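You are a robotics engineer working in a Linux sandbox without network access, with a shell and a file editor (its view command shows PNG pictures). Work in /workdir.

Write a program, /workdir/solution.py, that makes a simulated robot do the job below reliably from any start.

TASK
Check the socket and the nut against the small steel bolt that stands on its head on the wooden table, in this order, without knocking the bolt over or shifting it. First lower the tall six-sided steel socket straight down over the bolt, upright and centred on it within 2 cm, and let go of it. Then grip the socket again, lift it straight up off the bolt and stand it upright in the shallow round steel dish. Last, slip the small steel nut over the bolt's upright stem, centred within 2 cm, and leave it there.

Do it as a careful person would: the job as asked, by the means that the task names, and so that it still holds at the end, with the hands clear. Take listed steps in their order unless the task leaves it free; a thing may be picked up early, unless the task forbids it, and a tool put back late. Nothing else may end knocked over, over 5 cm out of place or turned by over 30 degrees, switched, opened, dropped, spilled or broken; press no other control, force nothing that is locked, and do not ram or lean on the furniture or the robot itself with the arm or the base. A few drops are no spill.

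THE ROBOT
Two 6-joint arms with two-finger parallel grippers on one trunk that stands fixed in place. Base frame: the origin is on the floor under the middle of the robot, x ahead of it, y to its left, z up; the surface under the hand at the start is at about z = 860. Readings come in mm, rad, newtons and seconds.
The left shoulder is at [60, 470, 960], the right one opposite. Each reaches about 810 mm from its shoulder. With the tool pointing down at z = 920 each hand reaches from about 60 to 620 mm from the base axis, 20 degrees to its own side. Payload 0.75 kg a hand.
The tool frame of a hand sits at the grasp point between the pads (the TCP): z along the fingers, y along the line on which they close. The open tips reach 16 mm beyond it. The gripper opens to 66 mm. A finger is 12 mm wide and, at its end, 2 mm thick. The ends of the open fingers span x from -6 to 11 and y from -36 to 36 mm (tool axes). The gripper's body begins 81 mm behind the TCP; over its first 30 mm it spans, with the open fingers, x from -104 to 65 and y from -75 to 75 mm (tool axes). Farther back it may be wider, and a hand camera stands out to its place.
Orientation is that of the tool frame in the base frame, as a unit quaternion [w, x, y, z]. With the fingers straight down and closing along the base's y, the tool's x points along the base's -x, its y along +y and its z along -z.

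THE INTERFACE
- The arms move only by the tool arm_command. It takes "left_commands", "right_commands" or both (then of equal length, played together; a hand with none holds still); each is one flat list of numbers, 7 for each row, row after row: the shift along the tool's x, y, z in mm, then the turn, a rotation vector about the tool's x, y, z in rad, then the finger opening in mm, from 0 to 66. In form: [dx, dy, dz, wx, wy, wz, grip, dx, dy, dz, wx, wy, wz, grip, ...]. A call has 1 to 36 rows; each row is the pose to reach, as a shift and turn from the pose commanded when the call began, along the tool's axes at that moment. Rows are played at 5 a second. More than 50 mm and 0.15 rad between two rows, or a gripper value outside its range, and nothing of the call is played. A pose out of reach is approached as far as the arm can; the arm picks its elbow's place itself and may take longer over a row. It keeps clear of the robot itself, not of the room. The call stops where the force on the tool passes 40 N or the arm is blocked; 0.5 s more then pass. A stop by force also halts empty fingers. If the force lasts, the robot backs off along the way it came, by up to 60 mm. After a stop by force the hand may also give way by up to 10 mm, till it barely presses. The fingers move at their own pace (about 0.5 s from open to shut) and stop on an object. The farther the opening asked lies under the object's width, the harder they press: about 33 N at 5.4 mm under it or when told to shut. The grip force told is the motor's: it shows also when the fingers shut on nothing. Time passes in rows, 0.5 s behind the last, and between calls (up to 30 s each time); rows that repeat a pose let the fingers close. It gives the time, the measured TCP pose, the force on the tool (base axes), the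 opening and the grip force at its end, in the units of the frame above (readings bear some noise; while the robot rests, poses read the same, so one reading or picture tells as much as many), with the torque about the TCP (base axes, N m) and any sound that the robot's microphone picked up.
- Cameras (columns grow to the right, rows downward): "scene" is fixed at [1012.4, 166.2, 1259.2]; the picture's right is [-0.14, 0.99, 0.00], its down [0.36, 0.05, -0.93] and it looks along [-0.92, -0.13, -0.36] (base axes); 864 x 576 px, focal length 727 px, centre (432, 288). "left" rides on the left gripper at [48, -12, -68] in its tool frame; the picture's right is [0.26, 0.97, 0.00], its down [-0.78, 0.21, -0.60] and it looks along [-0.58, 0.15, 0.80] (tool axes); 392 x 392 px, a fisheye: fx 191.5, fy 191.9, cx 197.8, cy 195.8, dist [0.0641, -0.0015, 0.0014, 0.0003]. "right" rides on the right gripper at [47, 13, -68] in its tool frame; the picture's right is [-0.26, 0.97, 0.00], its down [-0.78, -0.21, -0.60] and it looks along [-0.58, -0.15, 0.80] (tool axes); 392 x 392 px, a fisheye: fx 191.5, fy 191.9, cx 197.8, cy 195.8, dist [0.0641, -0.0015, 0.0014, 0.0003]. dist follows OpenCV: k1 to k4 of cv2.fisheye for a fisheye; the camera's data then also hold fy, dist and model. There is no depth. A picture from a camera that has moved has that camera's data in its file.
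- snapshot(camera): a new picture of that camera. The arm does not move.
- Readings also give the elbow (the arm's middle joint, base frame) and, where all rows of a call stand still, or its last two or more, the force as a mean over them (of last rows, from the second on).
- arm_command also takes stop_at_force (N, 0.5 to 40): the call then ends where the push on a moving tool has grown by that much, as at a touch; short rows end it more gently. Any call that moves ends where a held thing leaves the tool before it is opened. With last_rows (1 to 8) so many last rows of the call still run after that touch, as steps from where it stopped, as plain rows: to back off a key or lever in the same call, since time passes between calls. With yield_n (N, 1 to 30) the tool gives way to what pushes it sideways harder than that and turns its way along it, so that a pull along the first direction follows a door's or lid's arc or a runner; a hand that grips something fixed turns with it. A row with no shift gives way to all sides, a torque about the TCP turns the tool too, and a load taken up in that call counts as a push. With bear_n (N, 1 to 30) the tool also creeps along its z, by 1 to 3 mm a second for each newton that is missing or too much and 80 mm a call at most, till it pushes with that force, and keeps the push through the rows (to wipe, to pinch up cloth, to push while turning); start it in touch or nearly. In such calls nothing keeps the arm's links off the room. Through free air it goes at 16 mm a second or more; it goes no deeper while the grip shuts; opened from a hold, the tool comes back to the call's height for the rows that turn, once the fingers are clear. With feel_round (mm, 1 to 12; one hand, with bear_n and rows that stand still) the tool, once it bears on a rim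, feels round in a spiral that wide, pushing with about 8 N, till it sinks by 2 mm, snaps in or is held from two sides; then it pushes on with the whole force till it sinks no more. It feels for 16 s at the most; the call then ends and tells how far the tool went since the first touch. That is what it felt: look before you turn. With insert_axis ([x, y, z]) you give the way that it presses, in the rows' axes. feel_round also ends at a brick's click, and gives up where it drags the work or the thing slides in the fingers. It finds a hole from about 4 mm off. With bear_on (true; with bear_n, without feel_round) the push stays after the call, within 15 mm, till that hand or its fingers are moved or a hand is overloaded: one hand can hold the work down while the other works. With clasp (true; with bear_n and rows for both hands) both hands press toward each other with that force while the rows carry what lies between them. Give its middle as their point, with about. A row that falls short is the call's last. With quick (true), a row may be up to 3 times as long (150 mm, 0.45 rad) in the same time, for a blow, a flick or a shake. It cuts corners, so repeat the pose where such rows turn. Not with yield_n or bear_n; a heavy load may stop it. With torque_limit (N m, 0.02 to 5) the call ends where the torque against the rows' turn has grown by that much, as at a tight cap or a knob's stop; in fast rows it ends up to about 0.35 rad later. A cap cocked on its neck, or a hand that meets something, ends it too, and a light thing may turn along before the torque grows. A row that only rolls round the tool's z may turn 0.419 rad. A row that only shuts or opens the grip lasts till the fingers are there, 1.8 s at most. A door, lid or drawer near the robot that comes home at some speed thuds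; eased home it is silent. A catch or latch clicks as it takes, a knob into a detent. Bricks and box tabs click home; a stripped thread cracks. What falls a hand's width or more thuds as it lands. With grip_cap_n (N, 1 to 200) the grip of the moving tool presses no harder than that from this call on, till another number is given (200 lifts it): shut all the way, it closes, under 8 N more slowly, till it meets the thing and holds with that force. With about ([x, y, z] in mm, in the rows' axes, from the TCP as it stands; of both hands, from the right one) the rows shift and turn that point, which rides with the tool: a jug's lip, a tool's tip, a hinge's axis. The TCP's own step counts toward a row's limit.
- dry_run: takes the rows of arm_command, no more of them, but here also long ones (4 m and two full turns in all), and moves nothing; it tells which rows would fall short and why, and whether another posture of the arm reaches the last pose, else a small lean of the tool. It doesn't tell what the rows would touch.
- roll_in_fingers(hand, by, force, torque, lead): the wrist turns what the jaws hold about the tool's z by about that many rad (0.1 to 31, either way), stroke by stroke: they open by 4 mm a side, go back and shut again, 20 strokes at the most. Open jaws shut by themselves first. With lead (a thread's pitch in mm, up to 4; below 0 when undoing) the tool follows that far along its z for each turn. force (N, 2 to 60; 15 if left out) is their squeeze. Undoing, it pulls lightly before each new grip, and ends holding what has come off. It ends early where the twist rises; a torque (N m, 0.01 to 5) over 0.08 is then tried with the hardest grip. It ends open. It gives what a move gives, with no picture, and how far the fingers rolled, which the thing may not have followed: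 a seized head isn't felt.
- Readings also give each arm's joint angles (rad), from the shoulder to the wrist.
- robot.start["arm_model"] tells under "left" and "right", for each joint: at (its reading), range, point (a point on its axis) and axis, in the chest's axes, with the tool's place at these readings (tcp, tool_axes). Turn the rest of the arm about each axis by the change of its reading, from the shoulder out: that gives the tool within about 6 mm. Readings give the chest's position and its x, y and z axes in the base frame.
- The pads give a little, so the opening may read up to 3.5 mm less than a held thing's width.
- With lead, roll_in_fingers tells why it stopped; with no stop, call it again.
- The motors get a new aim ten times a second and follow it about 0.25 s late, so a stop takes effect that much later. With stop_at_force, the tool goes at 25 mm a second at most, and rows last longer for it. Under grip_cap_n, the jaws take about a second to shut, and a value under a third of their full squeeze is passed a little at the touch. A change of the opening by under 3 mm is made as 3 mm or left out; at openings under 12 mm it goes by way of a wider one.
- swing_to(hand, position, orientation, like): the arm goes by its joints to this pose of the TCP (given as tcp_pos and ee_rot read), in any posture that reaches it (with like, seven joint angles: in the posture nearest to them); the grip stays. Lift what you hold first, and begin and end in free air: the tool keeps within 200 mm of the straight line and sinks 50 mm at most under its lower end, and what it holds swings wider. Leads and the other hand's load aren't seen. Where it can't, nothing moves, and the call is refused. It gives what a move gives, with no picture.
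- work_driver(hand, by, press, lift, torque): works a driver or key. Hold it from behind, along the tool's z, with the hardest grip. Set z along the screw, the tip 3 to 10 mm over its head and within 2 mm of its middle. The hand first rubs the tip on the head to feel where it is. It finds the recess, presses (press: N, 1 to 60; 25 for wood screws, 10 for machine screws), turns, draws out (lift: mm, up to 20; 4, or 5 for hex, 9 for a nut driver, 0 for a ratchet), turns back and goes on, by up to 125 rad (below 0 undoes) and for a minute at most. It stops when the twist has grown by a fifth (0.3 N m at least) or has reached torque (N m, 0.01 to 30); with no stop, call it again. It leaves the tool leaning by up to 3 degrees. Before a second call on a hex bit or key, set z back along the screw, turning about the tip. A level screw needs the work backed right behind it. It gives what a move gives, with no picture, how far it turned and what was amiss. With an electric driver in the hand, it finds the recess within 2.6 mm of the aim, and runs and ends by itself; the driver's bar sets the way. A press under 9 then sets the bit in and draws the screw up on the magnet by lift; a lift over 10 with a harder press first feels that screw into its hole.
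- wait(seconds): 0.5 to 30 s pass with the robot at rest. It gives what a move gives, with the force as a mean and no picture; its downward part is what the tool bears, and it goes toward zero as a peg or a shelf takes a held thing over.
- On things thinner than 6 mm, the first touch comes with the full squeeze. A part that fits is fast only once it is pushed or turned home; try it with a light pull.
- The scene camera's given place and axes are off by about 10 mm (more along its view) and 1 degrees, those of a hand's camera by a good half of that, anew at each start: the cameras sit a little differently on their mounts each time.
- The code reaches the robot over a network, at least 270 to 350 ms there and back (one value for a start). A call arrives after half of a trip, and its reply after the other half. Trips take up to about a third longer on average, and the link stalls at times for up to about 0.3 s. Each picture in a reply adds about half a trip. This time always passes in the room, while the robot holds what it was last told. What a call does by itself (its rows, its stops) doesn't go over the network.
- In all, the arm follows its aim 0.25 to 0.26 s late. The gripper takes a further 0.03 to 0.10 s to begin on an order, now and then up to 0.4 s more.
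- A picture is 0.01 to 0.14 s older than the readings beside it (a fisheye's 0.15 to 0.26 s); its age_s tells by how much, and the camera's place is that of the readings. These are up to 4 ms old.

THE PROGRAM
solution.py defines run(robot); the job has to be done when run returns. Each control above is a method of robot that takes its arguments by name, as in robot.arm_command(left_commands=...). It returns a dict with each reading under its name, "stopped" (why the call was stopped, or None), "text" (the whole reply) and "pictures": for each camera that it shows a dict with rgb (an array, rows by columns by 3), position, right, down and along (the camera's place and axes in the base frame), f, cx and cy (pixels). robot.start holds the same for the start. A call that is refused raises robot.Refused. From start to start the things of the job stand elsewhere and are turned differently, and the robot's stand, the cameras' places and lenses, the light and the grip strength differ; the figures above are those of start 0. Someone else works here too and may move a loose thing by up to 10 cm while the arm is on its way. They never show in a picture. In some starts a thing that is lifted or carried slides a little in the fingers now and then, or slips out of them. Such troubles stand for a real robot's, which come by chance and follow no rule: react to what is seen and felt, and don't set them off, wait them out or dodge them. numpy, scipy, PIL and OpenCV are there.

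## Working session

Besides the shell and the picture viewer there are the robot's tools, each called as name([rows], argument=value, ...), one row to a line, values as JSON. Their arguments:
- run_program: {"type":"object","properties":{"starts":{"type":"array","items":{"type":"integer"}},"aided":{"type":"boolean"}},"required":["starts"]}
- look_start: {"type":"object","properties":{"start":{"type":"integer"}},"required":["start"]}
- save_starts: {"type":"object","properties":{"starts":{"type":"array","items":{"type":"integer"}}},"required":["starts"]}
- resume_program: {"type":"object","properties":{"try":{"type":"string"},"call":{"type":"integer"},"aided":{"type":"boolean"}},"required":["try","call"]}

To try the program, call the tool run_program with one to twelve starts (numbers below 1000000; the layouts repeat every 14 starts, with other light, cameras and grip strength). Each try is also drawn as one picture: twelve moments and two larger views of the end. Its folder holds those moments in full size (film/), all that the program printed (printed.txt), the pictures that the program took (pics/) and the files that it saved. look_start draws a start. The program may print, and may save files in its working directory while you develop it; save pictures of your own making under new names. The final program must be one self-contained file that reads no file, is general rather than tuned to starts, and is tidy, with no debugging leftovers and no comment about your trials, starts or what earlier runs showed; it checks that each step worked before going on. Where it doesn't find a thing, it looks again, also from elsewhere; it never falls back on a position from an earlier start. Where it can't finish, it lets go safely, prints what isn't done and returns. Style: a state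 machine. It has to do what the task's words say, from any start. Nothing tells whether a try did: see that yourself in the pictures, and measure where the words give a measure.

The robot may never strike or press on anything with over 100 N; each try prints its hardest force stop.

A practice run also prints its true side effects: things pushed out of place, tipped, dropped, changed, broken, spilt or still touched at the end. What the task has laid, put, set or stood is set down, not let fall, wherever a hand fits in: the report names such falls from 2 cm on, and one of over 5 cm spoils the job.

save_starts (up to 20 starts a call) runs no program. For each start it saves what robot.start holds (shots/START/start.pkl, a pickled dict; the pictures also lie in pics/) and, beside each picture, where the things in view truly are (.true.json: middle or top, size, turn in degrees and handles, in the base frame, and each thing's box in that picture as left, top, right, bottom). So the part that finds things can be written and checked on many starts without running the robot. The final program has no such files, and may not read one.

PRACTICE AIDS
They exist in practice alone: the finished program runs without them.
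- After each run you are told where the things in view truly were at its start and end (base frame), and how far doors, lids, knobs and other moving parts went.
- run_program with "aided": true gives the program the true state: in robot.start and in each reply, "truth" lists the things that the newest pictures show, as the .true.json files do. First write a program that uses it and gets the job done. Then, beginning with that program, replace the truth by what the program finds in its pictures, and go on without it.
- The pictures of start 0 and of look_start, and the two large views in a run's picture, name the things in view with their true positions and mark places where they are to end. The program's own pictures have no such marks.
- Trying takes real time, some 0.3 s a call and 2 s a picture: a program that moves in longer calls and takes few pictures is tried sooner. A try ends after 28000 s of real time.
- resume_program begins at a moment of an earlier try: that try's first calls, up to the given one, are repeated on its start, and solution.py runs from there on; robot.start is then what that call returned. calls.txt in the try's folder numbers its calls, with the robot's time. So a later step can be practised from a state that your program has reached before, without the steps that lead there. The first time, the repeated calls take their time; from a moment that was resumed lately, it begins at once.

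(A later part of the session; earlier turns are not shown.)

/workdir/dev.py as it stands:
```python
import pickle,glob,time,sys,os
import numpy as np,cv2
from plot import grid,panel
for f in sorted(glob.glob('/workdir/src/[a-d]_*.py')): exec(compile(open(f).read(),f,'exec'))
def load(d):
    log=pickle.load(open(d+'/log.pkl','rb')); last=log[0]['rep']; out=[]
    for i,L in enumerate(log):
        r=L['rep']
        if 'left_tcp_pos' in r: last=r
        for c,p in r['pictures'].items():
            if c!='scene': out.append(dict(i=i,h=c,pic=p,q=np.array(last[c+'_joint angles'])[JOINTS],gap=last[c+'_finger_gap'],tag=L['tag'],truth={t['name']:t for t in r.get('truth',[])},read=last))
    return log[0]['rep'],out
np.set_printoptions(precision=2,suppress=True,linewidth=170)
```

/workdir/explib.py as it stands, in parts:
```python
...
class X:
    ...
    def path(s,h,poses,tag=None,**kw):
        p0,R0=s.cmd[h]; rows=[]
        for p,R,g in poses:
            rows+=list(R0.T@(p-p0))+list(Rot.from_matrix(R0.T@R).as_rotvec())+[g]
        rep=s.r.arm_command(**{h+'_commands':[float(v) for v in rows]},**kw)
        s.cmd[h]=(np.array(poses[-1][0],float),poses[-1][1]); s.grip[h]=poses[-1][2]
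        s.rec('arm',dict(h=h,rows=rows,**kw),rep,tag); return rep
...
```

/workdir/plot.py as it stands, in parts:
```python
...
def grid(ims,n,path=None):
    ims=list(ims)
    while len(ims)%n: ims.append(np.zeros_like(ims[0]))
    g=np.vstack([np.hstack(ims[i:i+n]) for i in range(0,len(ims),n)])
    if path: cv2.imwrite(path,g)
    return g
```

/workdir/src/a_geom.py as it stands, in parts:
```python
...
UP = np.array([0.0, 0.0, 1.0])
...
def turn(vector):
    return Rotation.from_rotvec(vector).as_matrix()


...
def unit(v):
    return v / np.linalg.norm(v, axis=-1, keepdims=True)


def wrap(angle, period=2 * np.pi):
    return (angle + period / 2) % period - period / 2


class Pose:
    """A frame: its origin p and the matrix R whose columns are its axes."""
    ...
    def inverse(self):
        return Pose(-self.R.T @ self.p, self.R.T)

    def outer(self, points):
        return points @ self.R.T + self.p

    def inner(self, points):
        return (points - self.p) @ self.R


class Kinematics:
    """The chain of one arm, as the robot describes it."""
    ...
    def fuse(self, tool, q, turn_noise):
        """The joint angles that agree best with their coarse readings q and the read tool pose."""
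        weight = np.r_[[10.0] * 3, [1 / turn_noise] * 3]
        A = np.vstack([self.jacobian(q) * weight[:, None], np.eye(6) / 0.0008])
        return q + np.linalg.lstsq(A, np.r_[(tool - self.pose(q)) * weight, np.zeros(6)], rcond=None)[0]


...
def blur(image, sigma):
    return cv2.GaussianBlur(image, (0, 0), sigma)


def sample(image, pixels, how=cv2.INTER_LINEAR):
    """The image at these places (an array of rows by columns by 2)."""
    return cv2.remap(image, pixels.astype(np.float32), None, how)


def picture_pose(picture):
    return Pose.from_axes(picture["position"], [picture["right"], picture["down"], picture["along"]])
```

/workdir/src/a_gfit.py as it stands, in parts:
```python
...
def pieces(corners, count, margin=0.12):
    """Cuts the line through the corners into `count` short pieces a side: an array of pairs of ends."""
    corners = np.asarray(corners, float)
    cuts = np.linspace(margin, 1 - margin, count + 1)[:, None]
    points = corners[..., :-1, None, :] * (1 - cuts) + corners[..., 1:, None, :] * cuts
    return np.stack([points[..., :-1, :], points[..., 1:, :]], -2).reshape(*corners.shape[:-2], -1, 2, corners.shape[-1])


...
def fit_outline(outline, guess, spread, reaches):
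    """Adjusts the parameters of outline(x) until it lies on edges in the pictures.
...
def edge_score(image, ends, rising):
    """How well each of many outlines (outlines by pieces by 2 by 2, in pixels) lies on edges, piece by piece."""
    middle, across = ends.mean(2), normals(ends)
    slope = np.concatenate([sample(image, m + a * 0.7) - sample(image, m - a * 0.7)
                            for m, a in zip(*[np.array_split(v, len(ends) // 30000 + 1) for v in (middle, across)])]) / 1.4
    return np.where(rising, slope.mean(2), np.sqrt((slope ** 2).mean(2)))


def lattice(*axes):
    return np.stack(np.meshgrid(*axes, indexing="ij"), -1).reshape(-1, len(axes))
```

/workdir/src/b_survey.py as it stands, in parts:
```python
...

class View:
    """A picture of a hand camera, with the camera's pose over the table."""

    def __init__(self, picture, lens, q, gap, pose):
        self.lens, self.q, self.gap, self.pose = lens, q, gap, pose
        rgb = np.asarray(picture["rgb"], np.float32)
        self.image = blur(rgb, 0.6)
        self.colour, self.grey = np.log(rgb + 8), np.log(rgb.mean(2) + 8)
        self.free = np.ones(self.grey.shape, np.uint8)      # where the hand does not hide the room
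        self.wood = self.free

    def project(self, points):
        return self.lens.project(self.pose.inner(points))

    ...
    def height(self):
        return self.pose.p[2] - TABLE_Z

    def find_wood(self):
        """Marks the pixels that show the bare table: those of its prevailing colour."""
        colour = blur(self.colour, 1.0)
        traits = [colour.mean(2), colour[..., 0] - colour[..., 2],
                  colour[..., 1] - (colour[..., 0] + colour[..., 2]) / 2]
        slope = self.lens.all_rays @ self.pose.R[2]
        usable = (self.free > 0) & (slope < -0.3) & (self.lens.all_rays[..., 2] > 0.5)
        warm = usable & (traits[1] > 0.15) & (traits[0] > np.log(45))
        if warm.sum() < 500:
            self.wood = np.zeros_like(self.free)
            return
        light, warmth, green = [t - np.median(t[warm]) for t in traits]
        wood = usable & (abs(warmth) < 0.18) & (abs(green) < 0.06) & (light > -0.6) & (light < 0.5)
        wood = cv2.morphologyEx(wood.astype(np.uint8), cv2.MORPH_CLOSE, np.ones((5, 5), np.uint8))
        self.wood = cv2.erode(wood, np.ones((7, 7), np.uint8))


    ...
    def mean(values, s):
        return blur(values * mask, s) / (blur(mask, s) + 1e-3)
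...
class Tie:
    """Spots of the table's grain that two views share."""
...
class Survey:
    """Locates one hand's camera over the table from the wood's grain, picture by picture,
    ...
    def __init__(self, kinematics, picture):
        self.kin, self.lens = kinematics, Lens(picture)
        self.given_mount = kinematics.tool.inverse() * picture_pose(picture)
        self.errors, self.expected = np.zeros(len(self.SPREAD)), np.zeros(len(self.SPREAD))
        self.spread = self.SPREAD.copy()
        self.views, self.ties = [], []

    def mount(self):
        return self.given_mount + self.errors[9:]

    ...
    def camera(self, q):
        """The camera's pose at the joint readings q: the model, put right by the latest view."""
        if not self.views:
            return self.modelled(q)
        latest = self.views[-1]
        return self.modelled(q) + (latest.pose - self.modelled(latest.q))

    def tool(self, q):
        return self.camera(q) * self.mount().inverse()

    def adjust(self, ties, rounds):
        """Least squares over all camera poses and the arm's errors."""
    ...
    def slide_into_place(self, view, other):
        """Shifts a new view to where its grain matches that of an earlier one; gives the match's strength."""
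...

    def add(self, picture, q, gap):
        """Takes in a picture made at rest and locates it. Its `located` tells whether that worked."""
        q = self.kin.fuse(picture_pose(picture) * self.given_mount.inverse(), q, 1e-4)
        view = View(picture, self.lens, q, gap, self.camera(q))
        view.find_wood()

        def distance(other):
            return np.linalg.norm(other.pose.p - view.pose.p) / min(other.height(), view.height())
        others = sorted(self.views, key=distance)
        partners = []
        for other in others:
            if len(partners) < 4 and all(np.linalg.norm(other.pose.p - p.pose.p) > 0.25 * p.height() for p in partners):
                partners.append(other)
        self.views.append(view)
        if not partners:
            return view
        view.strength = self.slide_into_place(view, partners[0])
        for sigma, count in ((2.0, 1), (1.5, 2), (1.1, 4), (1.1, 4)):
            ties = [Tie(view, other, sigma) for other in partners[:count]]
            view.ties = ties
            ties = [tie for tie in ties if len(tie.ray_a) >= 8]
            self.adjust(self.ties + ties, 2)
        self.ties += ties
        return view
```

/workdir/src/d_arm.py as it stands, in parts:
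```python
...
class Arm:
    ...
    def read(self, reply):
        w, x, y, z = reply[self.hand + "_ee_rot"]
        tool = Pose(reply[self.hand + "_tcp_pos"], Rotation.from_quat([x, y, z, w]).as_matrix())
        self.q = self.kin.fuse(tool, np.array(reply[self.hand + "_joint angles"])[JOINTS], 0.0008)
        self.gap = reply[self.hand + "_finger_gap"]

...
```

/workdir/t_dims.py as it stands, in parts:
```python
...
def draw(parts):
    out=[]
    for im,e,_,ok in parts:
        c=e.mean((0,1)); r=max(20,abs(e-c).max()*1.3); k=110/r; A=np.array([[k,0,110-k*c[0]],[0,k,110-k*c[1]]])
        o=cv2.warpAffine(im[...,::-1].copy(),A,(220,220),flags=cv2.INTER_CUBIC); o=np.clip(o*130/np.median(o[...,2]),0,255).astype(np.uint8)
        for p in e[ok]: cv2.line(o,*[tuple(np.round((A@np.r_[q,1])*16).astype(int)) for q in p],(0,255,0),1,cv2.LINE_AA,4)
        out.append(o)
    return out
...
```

View /workdir/pics/a.png

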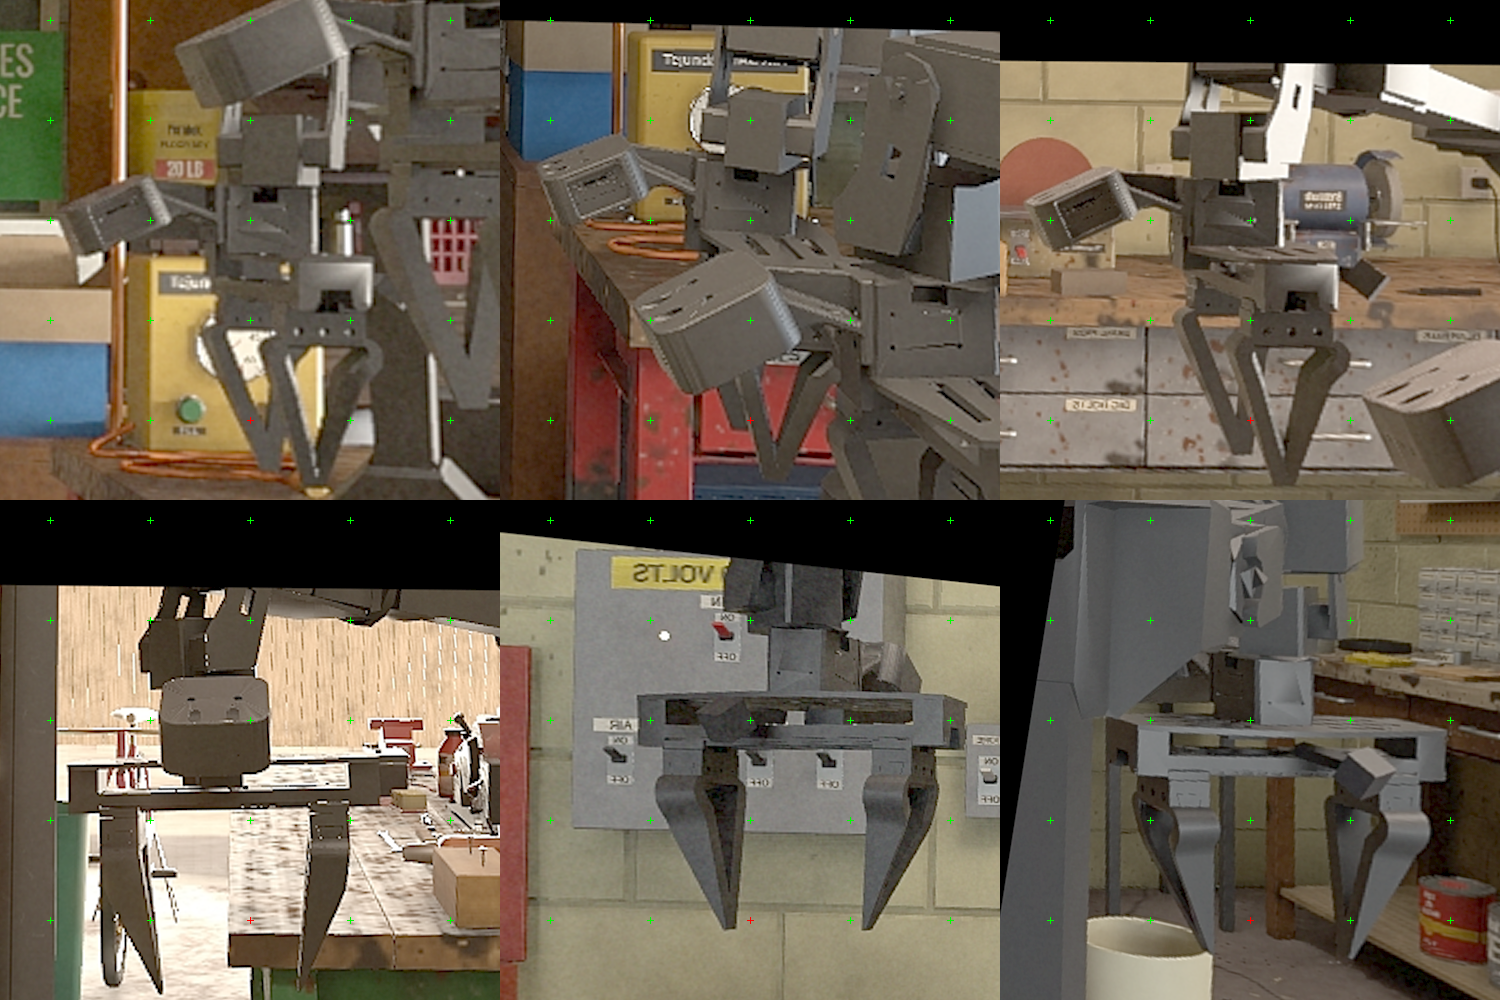

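```bash
cd /workdir
python3 - <<'E'
s=open('src/b_survey.py').read()
s=s.replace("""class View:
""",'''# The outline of a fingertip as the hand camera sees it, in the tool's axes, y counted from the pad.
FINGER = np.array([[18.4, 17.0, -25.0], [9.9, -0.1, 16.0], [0.2, -0.6, 15.0], [-13.6, 3.1, -25.0]])


class View:
''')
s=s.replace("""    def find_wood(self):
""",'''    def shows(self, pixels):
        """Which of these places lie inside the picture and clear of the fingers."""
        return sample(self.free, pixels.reshape(1, -1, 2), cv2.INTER_NEAREST).reshape(pixels.shape[:-1]) > 0

    def cover(self, mask, points, margin):
        """Clears in the mask what the hull of these points hides."""
        if (self.pose.inner(points)[:, 2] > 0).all():
            hull = cv2.convexHull(self.project(points).round().astype(np.int32))
            cv2.fillConvexPoly(mask, hull, 0)
            cv2.polylines(mask, [hull], True, 0, 2 * margin + 1)

    def hide_fingers(self, mount):
        front, tip, heel, back = FINGER + [0, self.gap / 2, 0]
        corners = [[45, front[1] + 70, -40], front + [10, 8, -10], front, tip, heel, back, back + [-50, -2, -45]]
        line = pieces(corners, 6, 0.0).reshape(-1, 3)
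        for side in (1, -1):
            outline = self.lens.project(mount.inner(line * [1, side, 1]))
            beyond = self.lens.centre + [[side * 400, 400], [side * 400, 0]]
            outline = np.vstack([outline, beyond]).round().astype(np.int32)
            cv2.fillPoly(self.free, [outline], 0)
            cv2.polylines(self.free, [outline], True, 0, 5)

    def find_wood(self):
''')
s=s.replace("""        self.free = np.ones(self.grey.shape, np.uint8)      # where the hand does not hide the room
        self.wood = self.free
""","""        self.free = (lens.all_rays[..., 2] > 0.5).astype(np.uint8)      # where the room is in sight
        self.wood, self.located = self.free, False
""")
s=s.replace("(self.free > 0) & (slope < -0.3) & (self.lens.all_rays[..., 2] > 0.5)","(self.free > 0) & (slope < -0.3)")
s=s.replace("""        self.views, self.ties = [], []

    def mount(self):""","""        self.views, self.ties = [], []
        self.seen_mount = None          # the camera's pose in the tool's axes, as the fingertips show it

    def mount(self):""")
s=s.replace("""        return self.camera(q) * self.mount().inverse()
""",'''        return self.camera(q) * (self.seen_mount or self.mount()).inverse()

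    def find_fingers(self, view):
        """Works out how the camera sits on the hand from the outline of the open fingers."""
        corners = FINGER + [0, view.gap / 2, 0]
        wire = np.concatenate([pieces(corners[:2], 6, 0.05), pieces(corners[1:3], 2, 0.2),
                               pieces(corners[2:], 5, 0.05)])
        wire = np.concatenate([wire[:, ::-1], wire * [1, -1, 1]])
        shifts = lattice(*[np.arange(-18.0, 19.0, 2.0)] * 3)
        ends = self.lens.project(self.given_mount.inner(wire - shifts[:, None, None]))
        score = np.clip(edge_score(blur(view.colour, 2.0), ends, True), -0.05, 0.08).mean(1)

        def outline(x):
            return [(view.image, self.lens.project((self.given_mount + x).inner(wire)), True, np.ones(len(wire), bool))]
        x, _, met = fit_outline(outline, np.r_[shifts[score.argmax()], 0, 0, 0], [6.0] * 3 + [0.006] * 3, (5, 4, 3, 2, 2))
        if met > 0.85:
            self.seen_mount = self.given_mount + x
            self.expected[9:], self.spread[9:] = x, [0.7] * 3 + [0.003] * 3
''')
a=s.index("    def add(self, picture")
s=s[:a]+'''    def partners(self, view):
        """Up to four earlier views near this one, from different places."""
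        def distance(other):
            return np.linalg.norm(other.pose.p - view.pose.p) / min(other.height(), view.height())
        chosen = []
        for other in sorted(self.views, key=distance):
            if all(np.linalg.norm(other.pose.p - c.pose.p) > 0.25 * c.height() for c in chosen):
                chosen.append(other)
        return chosen[:4]

    def add(self, picture, q, gap, bodies=()):
        """Takes in a picture made at rest and locates it; `bodies` are the hulls of things known to be there."""
        q = self.kin.fuse(picture_pose(picture) * self.given_mount.inverse(), q, 1e-4)
        view = View(picture, self.lens, q, gap, self.camera(q))
        if self.seen_mount is None and gap > 45:
            self.find_fingers(view)
        if self.seen_mount is not None:
            view.hide_fingers(self.seen_mount)
        view.find_wood()
        for body in bodies:
            view.cover(view.wood, body, 4)
        partners = self.partners(view)
        self.views.append(view)
        if not partners:
            return view
        before = self.errors.copy(), [v.pose for v in self.views]
        if self.slide_into_place(view, partners[0]) < 0.15:
            view.pose = before[1][-1]
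        for sigma, count in ((2.0, 1), (1.5, 2), (1.1, 4), (1.1, 4)):
            ties = [Tie(view, other, sigma) for other in partners[:count]]
            overlap = sum(tie.overlap for tie in ties)
            ties = [tie for tie in ties if len(tie.ray_a) >= 8]
            self.adjust(self.ties + ties, 2)
        view.ties = ties
        view.located = sum(len(tie.ray_a) for tie in ties) >= max(12, 0.4 * overlap)
        if view.located:
            self.ties += ties
        else:
            self.errors = before[0]
            for v, pose in zip(self.views, before[1]):
                v.pose = pose
        return view
'''
open('src/b_survey.py','w').write(s)
E
cat > src/c_things.py <<'E'


# ---------------------------------------------------------------- the things of the job

def ring(radius, z, count):
    angles = np.arange(count + 1) * 2 * np.pi / count
    return np.column_stack([radius * np.cos(angles), radius * np.sin(angles), np.full(count + 1, z)])


def hexagon(across_flats, z):
    return ring(across_flats / np.sqrt(3), z, 6)


def circle(radius, z, count):
    return pieces(ring(radius / np.cos(np.pi / count) ** (2 / 3), z, count), 1, 0.0)


def facing(ends, eye):
    """How far the upright side under each piece is turned toward the eye."""
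    middle = ends.mean(1)
    return (unit(middle * [1, 1, 0]) * unit(eye - middle)).sum(1)


class Shape:
    """A thing in its own frame: the origin is the middle of its foot and z points up.
    edges(eye) gives the pieces of its outline, which of them border on a dark hole and which are in sight."""

    turns = np.radians(np.arange(0.0, 60.0, 5.0))

    def __init__(self, name, width, height):
        self.name, self.width, self.height = name, width, height

    def body(self):
        return np.vstack([ring(self.width * 0.6, z, 12) for z in (0.0, self.height)])


class Prism(Shape):
    """A six-sided piece of steel with a dark hole in its top."""

    def __init__(self, name, width, height):
        super().__init__(name, width, height)
        self.hole = 0.45 * width

    def edges(self, eye):
        hole = pieces(hexagon(self.hole, self.height)[::-1], 1, 0.15)
        top, foot = pieces(hexagon(self.width, self.height), 2), pieces(hexagon(self.width, 0.0), 2)
        corners = np.stack([hexagon(self.width, z)[:6] for z in (0.0, self.height)], 1)
        upright = pieces(corners, int(self.height / 20) + 1, 0.2).reshape(-1, 2, 3)
        from_above = unit(eye - UP * self.height)[2] > 0.2
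        in_sight = np.r_[[from_above] * 6, from_above | (facing(top, eye) > 0), facing(foot, eye) > 0.25,
                         facing(upright, eye) > 0.05]
        ends = np.concatenate([hole, top, foot, upright])
        return ends, np.arange(len(ends)) < 6, in_sight


class Bolt(Shape):
    """Stands on its chamfered head. Its flat tip and the head's facets make true edges; the shiny stem does not."""

    head, stem, tip = 6.4, 10.0, 7.8
    dims = [16.0, 4.6, 13.0]

    def edges(self, eye):
        head = np.concatenate([pieces(hexagon(width, z), 1, 0.15)
                               for width, z in ((self.dims[2], self.head), (self.dims[0], self.dims[1]), (self.dims[0], 0.0))])
        middle = head.mean(1)
        ray = eye - middle
        along = np.clip(-(middle * ray)[:, :2].sum(1) / (ray[:, :2] ** 2).sum(1), 0, (self.height - middle[:, 2]) / ray[:, 2])
        past_stem = np.linalg.norm((middle + ray * along[:, None])[:, :2], axis=1) > self.stem / 2 + 1
        turned = facing(head, eye) > np.repeat([-1.0, -0.3, 0.35], 6)
        ends = np.concatenate([circle(self.tip / 2, self.height, 10), head])
        return ends, np.zeros(len(ends), bool), np.r_[[True] * 10, past_stem & turned]


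class Dish(Shape):
    turns = [0.0]
    floor = 3.0

    def edges(self, eye):
        ends = circle(self.width / 2, self.height, 36)
        return ends, np.zeros(36, bool), np.ones(36, bool)

    def body(self):
        return np.vstack([ring(self.width / 2 + 2, z, 12) for z in (0.0, self.height)])


SOCKET = Prism("socket", 27.0, 64.0)
NUT = Prism("nut", 19.0, 10.0)
BOLT = Bolt("bolt", 16.0, 31.2)
DISH = Dish("dish", 109.0, 26.0)


def standing(x, y, z, yaw):
    return Pose([x, y, z], turn(UP * yaw))


def outline_in(view, shape, pose):
    ends, rising, in_sight = shape.edges(pose.inner(view.pose.p))
    ends = view.project(pose.outer(ends))
    return view.image, ends, rising, in_sight & view.shows(ends).all(1)


def best_place(shape, views, near, radius, step):
    """The place and turn, on a grid about `near`, at which the shape's outline meets the most edges."""
    shifts = lattice(*[np.arange(-radius, radius + 0.01, step)] * 2, [0.0])
    turns = shape.turns[::3] if step > 0.5 else shape.turns
    score = np.zeros((len(turns), len(shifts)))
    for view in views:
        for row, yaw in enumerate(turns):
            pose = standing(*near, yaw)
            ends, rising, in_sight = shape.edges(pose.inner(view.pose.p))
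            ends = pose.outer(ends[in_sight])
            middle = view.project(ends.mean(1) + shifts[:, None])
            half = np.diff(view.project(ends), axis=1) / 2 * [[-1], [1]]
            strength = edge_score(view.image, middle[:, :, None] + half, rising[in_sight])
            seen = sample(view.free, middle, cv2.INTER_NEAREST)
            score[row] += (np.where(seen, np.sqrt(np.clip(strength, 0, 16)), 1.0) - 1.0).sum(1)
    row, column = np.unravel_index(score.argmax(), score.shape)
    return near + shifts[column], turns[row]


def measure(shape, views, near, radius):
    """The pose of the shape standing within `radius` of `near`, and how much of its outline each view bears out."""
    if radius > 2:
        near, _ = best_place(shape, views, near, radius, max(0.75, shape.width / 50))
    near, yaw = best_place(shape, views, near, 1.5, 0.25)

    def outline(x):
        return [outline_in(view, shape, standing(x[0], x[1], near[2], x[2])) for view in views]
    x, error, _ = fit_outline(outline, [near[0], near[1], yaw], [1.0, 1.0, 0.05], (1.5, 1.0, 1.0))
    return standing(x[0], x[1], near[2], x[2]), error
E
cat > t_things.py <<'E'
from dev import *
from t_dims import draw
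NAME={'deep plug socket':SOCKET,'nut':NUT,'bolt':BOLT,'parts dish':DISH}
def survey(d,h,redo=False):
    f='/tmp/S_%s_%s.pkl'%(os.path.basename(d),h)
    if os.path.exists(f) and not redo and os.path.getmtime(f)>os.path.getmtime('src/b_survey.py'): return pickle.load(open(f,'rb'))
    st,P=load(d); S=Survey(Kinematics(st,h),st['pictures'][h]); T={}
    for p in P:
        T={**T,**p['truth']}
        if p['h']==h: v=S.add(p['pic'],p['q'],p['gap']); v.tag=p['tag']; v.truth=T; v.i=p['i']
    pickle.dump(S,open(f,'wb')); return S
RUNS=[('runs/006_start%d'%n,h) for n in(0,2,7) for h in('left','right')]+[('runs/010_start%d'%n,'left') for n in(1,3,4)]+[('runs/010_start1','right')]
if __name__=='__main__':
  ims=[]
  for name,tag in (('nut','n'),('deep plug socket','s'),('bolt','b'),('parts dish','d')):
    for d,h in RUNS:
        S=survey(d,h); V=[v for v in S.views if v.tag==tag]; sh=NAME[name]
        if not V: continue
        t=V[0].truth[name]; t0=time.time(); P,err=measure(sh,V,np.r_[t['centre'][:2],860],24)
        yaw=np.degrees(np.arctan2(P.R[1,0],P.R[0,0]))
        print(name[:6],d[5:],h[0],'loc',sum(v.located for v in S.views),len(S.views),'xy-truth',P.p[:2]-t['centre'][:2],'yaw %.1f'%wrap(yaw-t['yaw'],60),'sd',err,'%.1fs'%(time.time()-t0),'per view',*[measure(sh,[v],P.p,2)[0].p[:2]-P.p[:2] for v in V])
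        ims+=draw([outline_in(V[-1],sh,P)])
  grid(ims,7,'pics/a.png')
E
rm pics/a.png; time python3 t_things.py
```

```text
nut 006_start0 l loc 16 17 xy-truth [15.84  7.57] yaw -29.3 sd [0.03 0.03 0.01] 0.4s per view [-0.1  0. ] [-0.05 -0.05] [0.04 0.13] [ 0.05 -0.  ]
nut 006_start0 r loc 8 9 xy-truth [2.93 3.55] yaw -28.5 sd [0.04 0.04 0.01] 0.4s per view [-0.32 -0.09] [ 0.01 -0.1 ] [ 0.15 -0.17] [0.04 0.12]
nut 006_start2 l loc 16 17 xy-truth [-13.24  -4.77] yaw 28.8 sd [0.05 0.06 0.01] 0.4s per view [ 0.   -0.13] [0.06 0.17] [ 0.03 -0.03] [-0.05  0.02]
nut 006_start2 r loc 8 9 xy-truth [-4.42 -1.25] yaw -28.5 sd [0.03 0.03 0.01] 0.4s per view [0.02 0.09] [ 0.03 -0.02] [-0.03  0.01] [-0.   -0.02]
nut 006_start7 l loc 16 17 xy-truth [-3.38 -3.04] yaw 29.7 sd [0.04 0.04 0.01] 0.4s per view [0.15 0.11] [-0.22 -0.11] [0.1  0.13] [ 0.01 -0.03]
nut 006_start7 r loc 8 9 xy-truth [-2.98  3.64] yaw -29.7 sd [0.03 0.03 0.01] 0.4s per view [ 0.04 -0.02] [ 0.04 -0.08] [-0.04  0.05] [-0.08  0.04]
nut 010_start1 r loc 7 8 xy-truth [-1.95 -5.55] yaw -29.9 sd [0.05 0.05 0.02] 0.1s per view [-0. -0.]
deep p 006_start0 l loc 16 17 xy-truth [9.36 8.93] yaw -29.3 sd [0.02 0.02 0.  ] 0.4s per view [-0.03 -0.07] [-0.06 -0.1 ] [0.01 0.07] [ 0.06 -0.01]
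deep p 006_start2 l loc 16 17 xy-truth [-11.41  -3.03] yaw 29.5 sd [0.03 0.03 0.  ] 0.5s per view [-0.02  0.09] [-0.11  0.02] [-0.04 -0.08] [0.07 0.02]
deep p 006_start7 l loc 16 17 xy-truth [-2.19 -2.72] yaw 29.9 sd [0.03 0.03 0.  ] 0.4s per view [-0.08  0.04] [-0.09 -0.03] [0.04 0.06] [0.09 0.01]
deep p 010_start1 l loc 8 9 xy-truth [ 2.39 -4.56] yaw 29.3 sd [0.05 0.05 0.01] 0.1s per view [ 0.01 -0.  ]
deep p 010_start3 l loc 8 9 xy-truth [ 1.4  -4.02] yaw 29.5 sd [0.05 0.05 0.01] 0.1s per view [-0.01 -0.01]
deep p 010_start4 l loc 8 9 xy-truth [-2.18 -2.61] yaw -29.0 sd [0.04 0.04 0.01] 0.1s per view [-0.  0.]
bolt 006_start0 l loc 16 17 xy-truth [13.75  9.56] yaw 5.1 sd [0.04 0.04 0.05] 0.3s per view [-0.03  0.06] [-0.14  0.16] [ 0.08 -0.03] [0.02 0.07]
bolt 006_start0 r loc 8 9 xy-truth [2.37 4.46] yaw 20.0 sd [0.04 0.04 0.05] 0.3s per view [-0.13 -0.14] [ 0.06 -0.02] [-0.1   0.01] [-0.06 -0.06]
bolt 006_start2 l loc 16 17 xy-truth [-11.42  -3.79] yaw 13.0 sd [0.06 0.05 0.05] 0.3s per view [-0.18 -0.04] [0.3  0.32] [ 0.29 -0.28] [0.62 0.45]
bolt 006_start2 r loc 8 9 xy-truth [-4.45 -0.61] yaw -17.0 sd [0.03 0.03 0.05] 0.3s per view [ 0.03 -0.15] [0.02 0.04] [-0.04 -0.02] [0.1  0.05]
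bolt 006_start7 l loc 16 17 xy-truth [-2.58 -3.89] yaw -1.0 sd [0.05 0.05 0.05] 0.3s per view [0.54 0.77] [0.22 0.  ] [ 1.89 -2.03] [-0.16 -0.32]
bolt 006_start7 r loc 8 9 xy-truth [-3.42  4.38] yaw 8.9 sd [0.04 0.03 0.05] 0.3s per view [ 0.   -0.05] [0.1  0.07] [-0.08  0.08] [ 0.09 -0.1 ]
bolt 010_start1 l loc 8 9 xy-truth [ 1.87 -4.81] yaw 13.0 sd [0.05 0.04 0.05] 0.1s per view [-0.02 -0.05] [0.08 0.04]
bolt 010_start3 l loc 8 9 xy-truth [-0.25 -5.77] yaw -4.0 sd [0.05 0.04 0.05] 0.1s per view [-0.04  0.04] [ 0.13 -0.05]
bolt 010_start4 l loc 8 9 xy-truth [-8.6   1.58] yaw -25.0 sd [0.07 0.07 0.05] 0.2s per view [-0.05 -0.74] [0.1  0.03]
bolt 010_start1 r loc 7 8 xy-truth [-0.66 -5.94] yaw -7.1 sd [0.03 0.03 0.05] 0.2s per view [ 0.   -0.05] [0.02 0.03] [-0.04 -0.01]
parts  006_start0 l loc 16 17 xy-truth [11.59 12.55] yaw 29.9 sd [0.02 0.02 0.05] 0.0s per view [ 0.22 -0.14] [-0.04  0.14] [-0.04 -0.01] [0.04 0.09]
parts  006_start2 l loc 16 17 xy-truth [-11.7   -3.94] yaw 21.3 sd [0.03 0.02 0.05] 0.0s per view [ 0.24 -0.37] [0.06 0.2 ] [-0.08 -0.04] [-0.05 -0.01]
parts  006_start7 l loc 16 17 xy-truth [-1.56 -3.33] yaw 5.9 sd [0.03 0.03 0.05] 0.0s per view [ 0.34 -0.09] [-0.24 -0.1 ] [-0.19 -0.1 ] [-0.04  0.2 ]
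real	0m43.053s
user	0m42.162s
sys	0m2.289s
```

```bash
cd /workdir && ls && wc -l src/*
```

```text
an1.py
an2.py
an3.py
an4.py
an5.py
dev.py
exp1.py
exp10.py
exp11.py
exp2.py
exp3.py
exp5.py
exp6.py
exp7.py
exp8.py
exp9.py
explib.py
kin.py
pics
plot.py
runs
shots
solution.py
src
start0
summ.py
t_dims.py
t_fing.py
t_lens.py
t_mask.py
t_things.py
t_vo.py
vis0.py
  147 src/a_geom.py
   82 src/a_gfit.py
  283 src/b_survey.py
  130 src/c_things.py
  100 src/d_arm.py
   17 src/rec.py
  759 total
```

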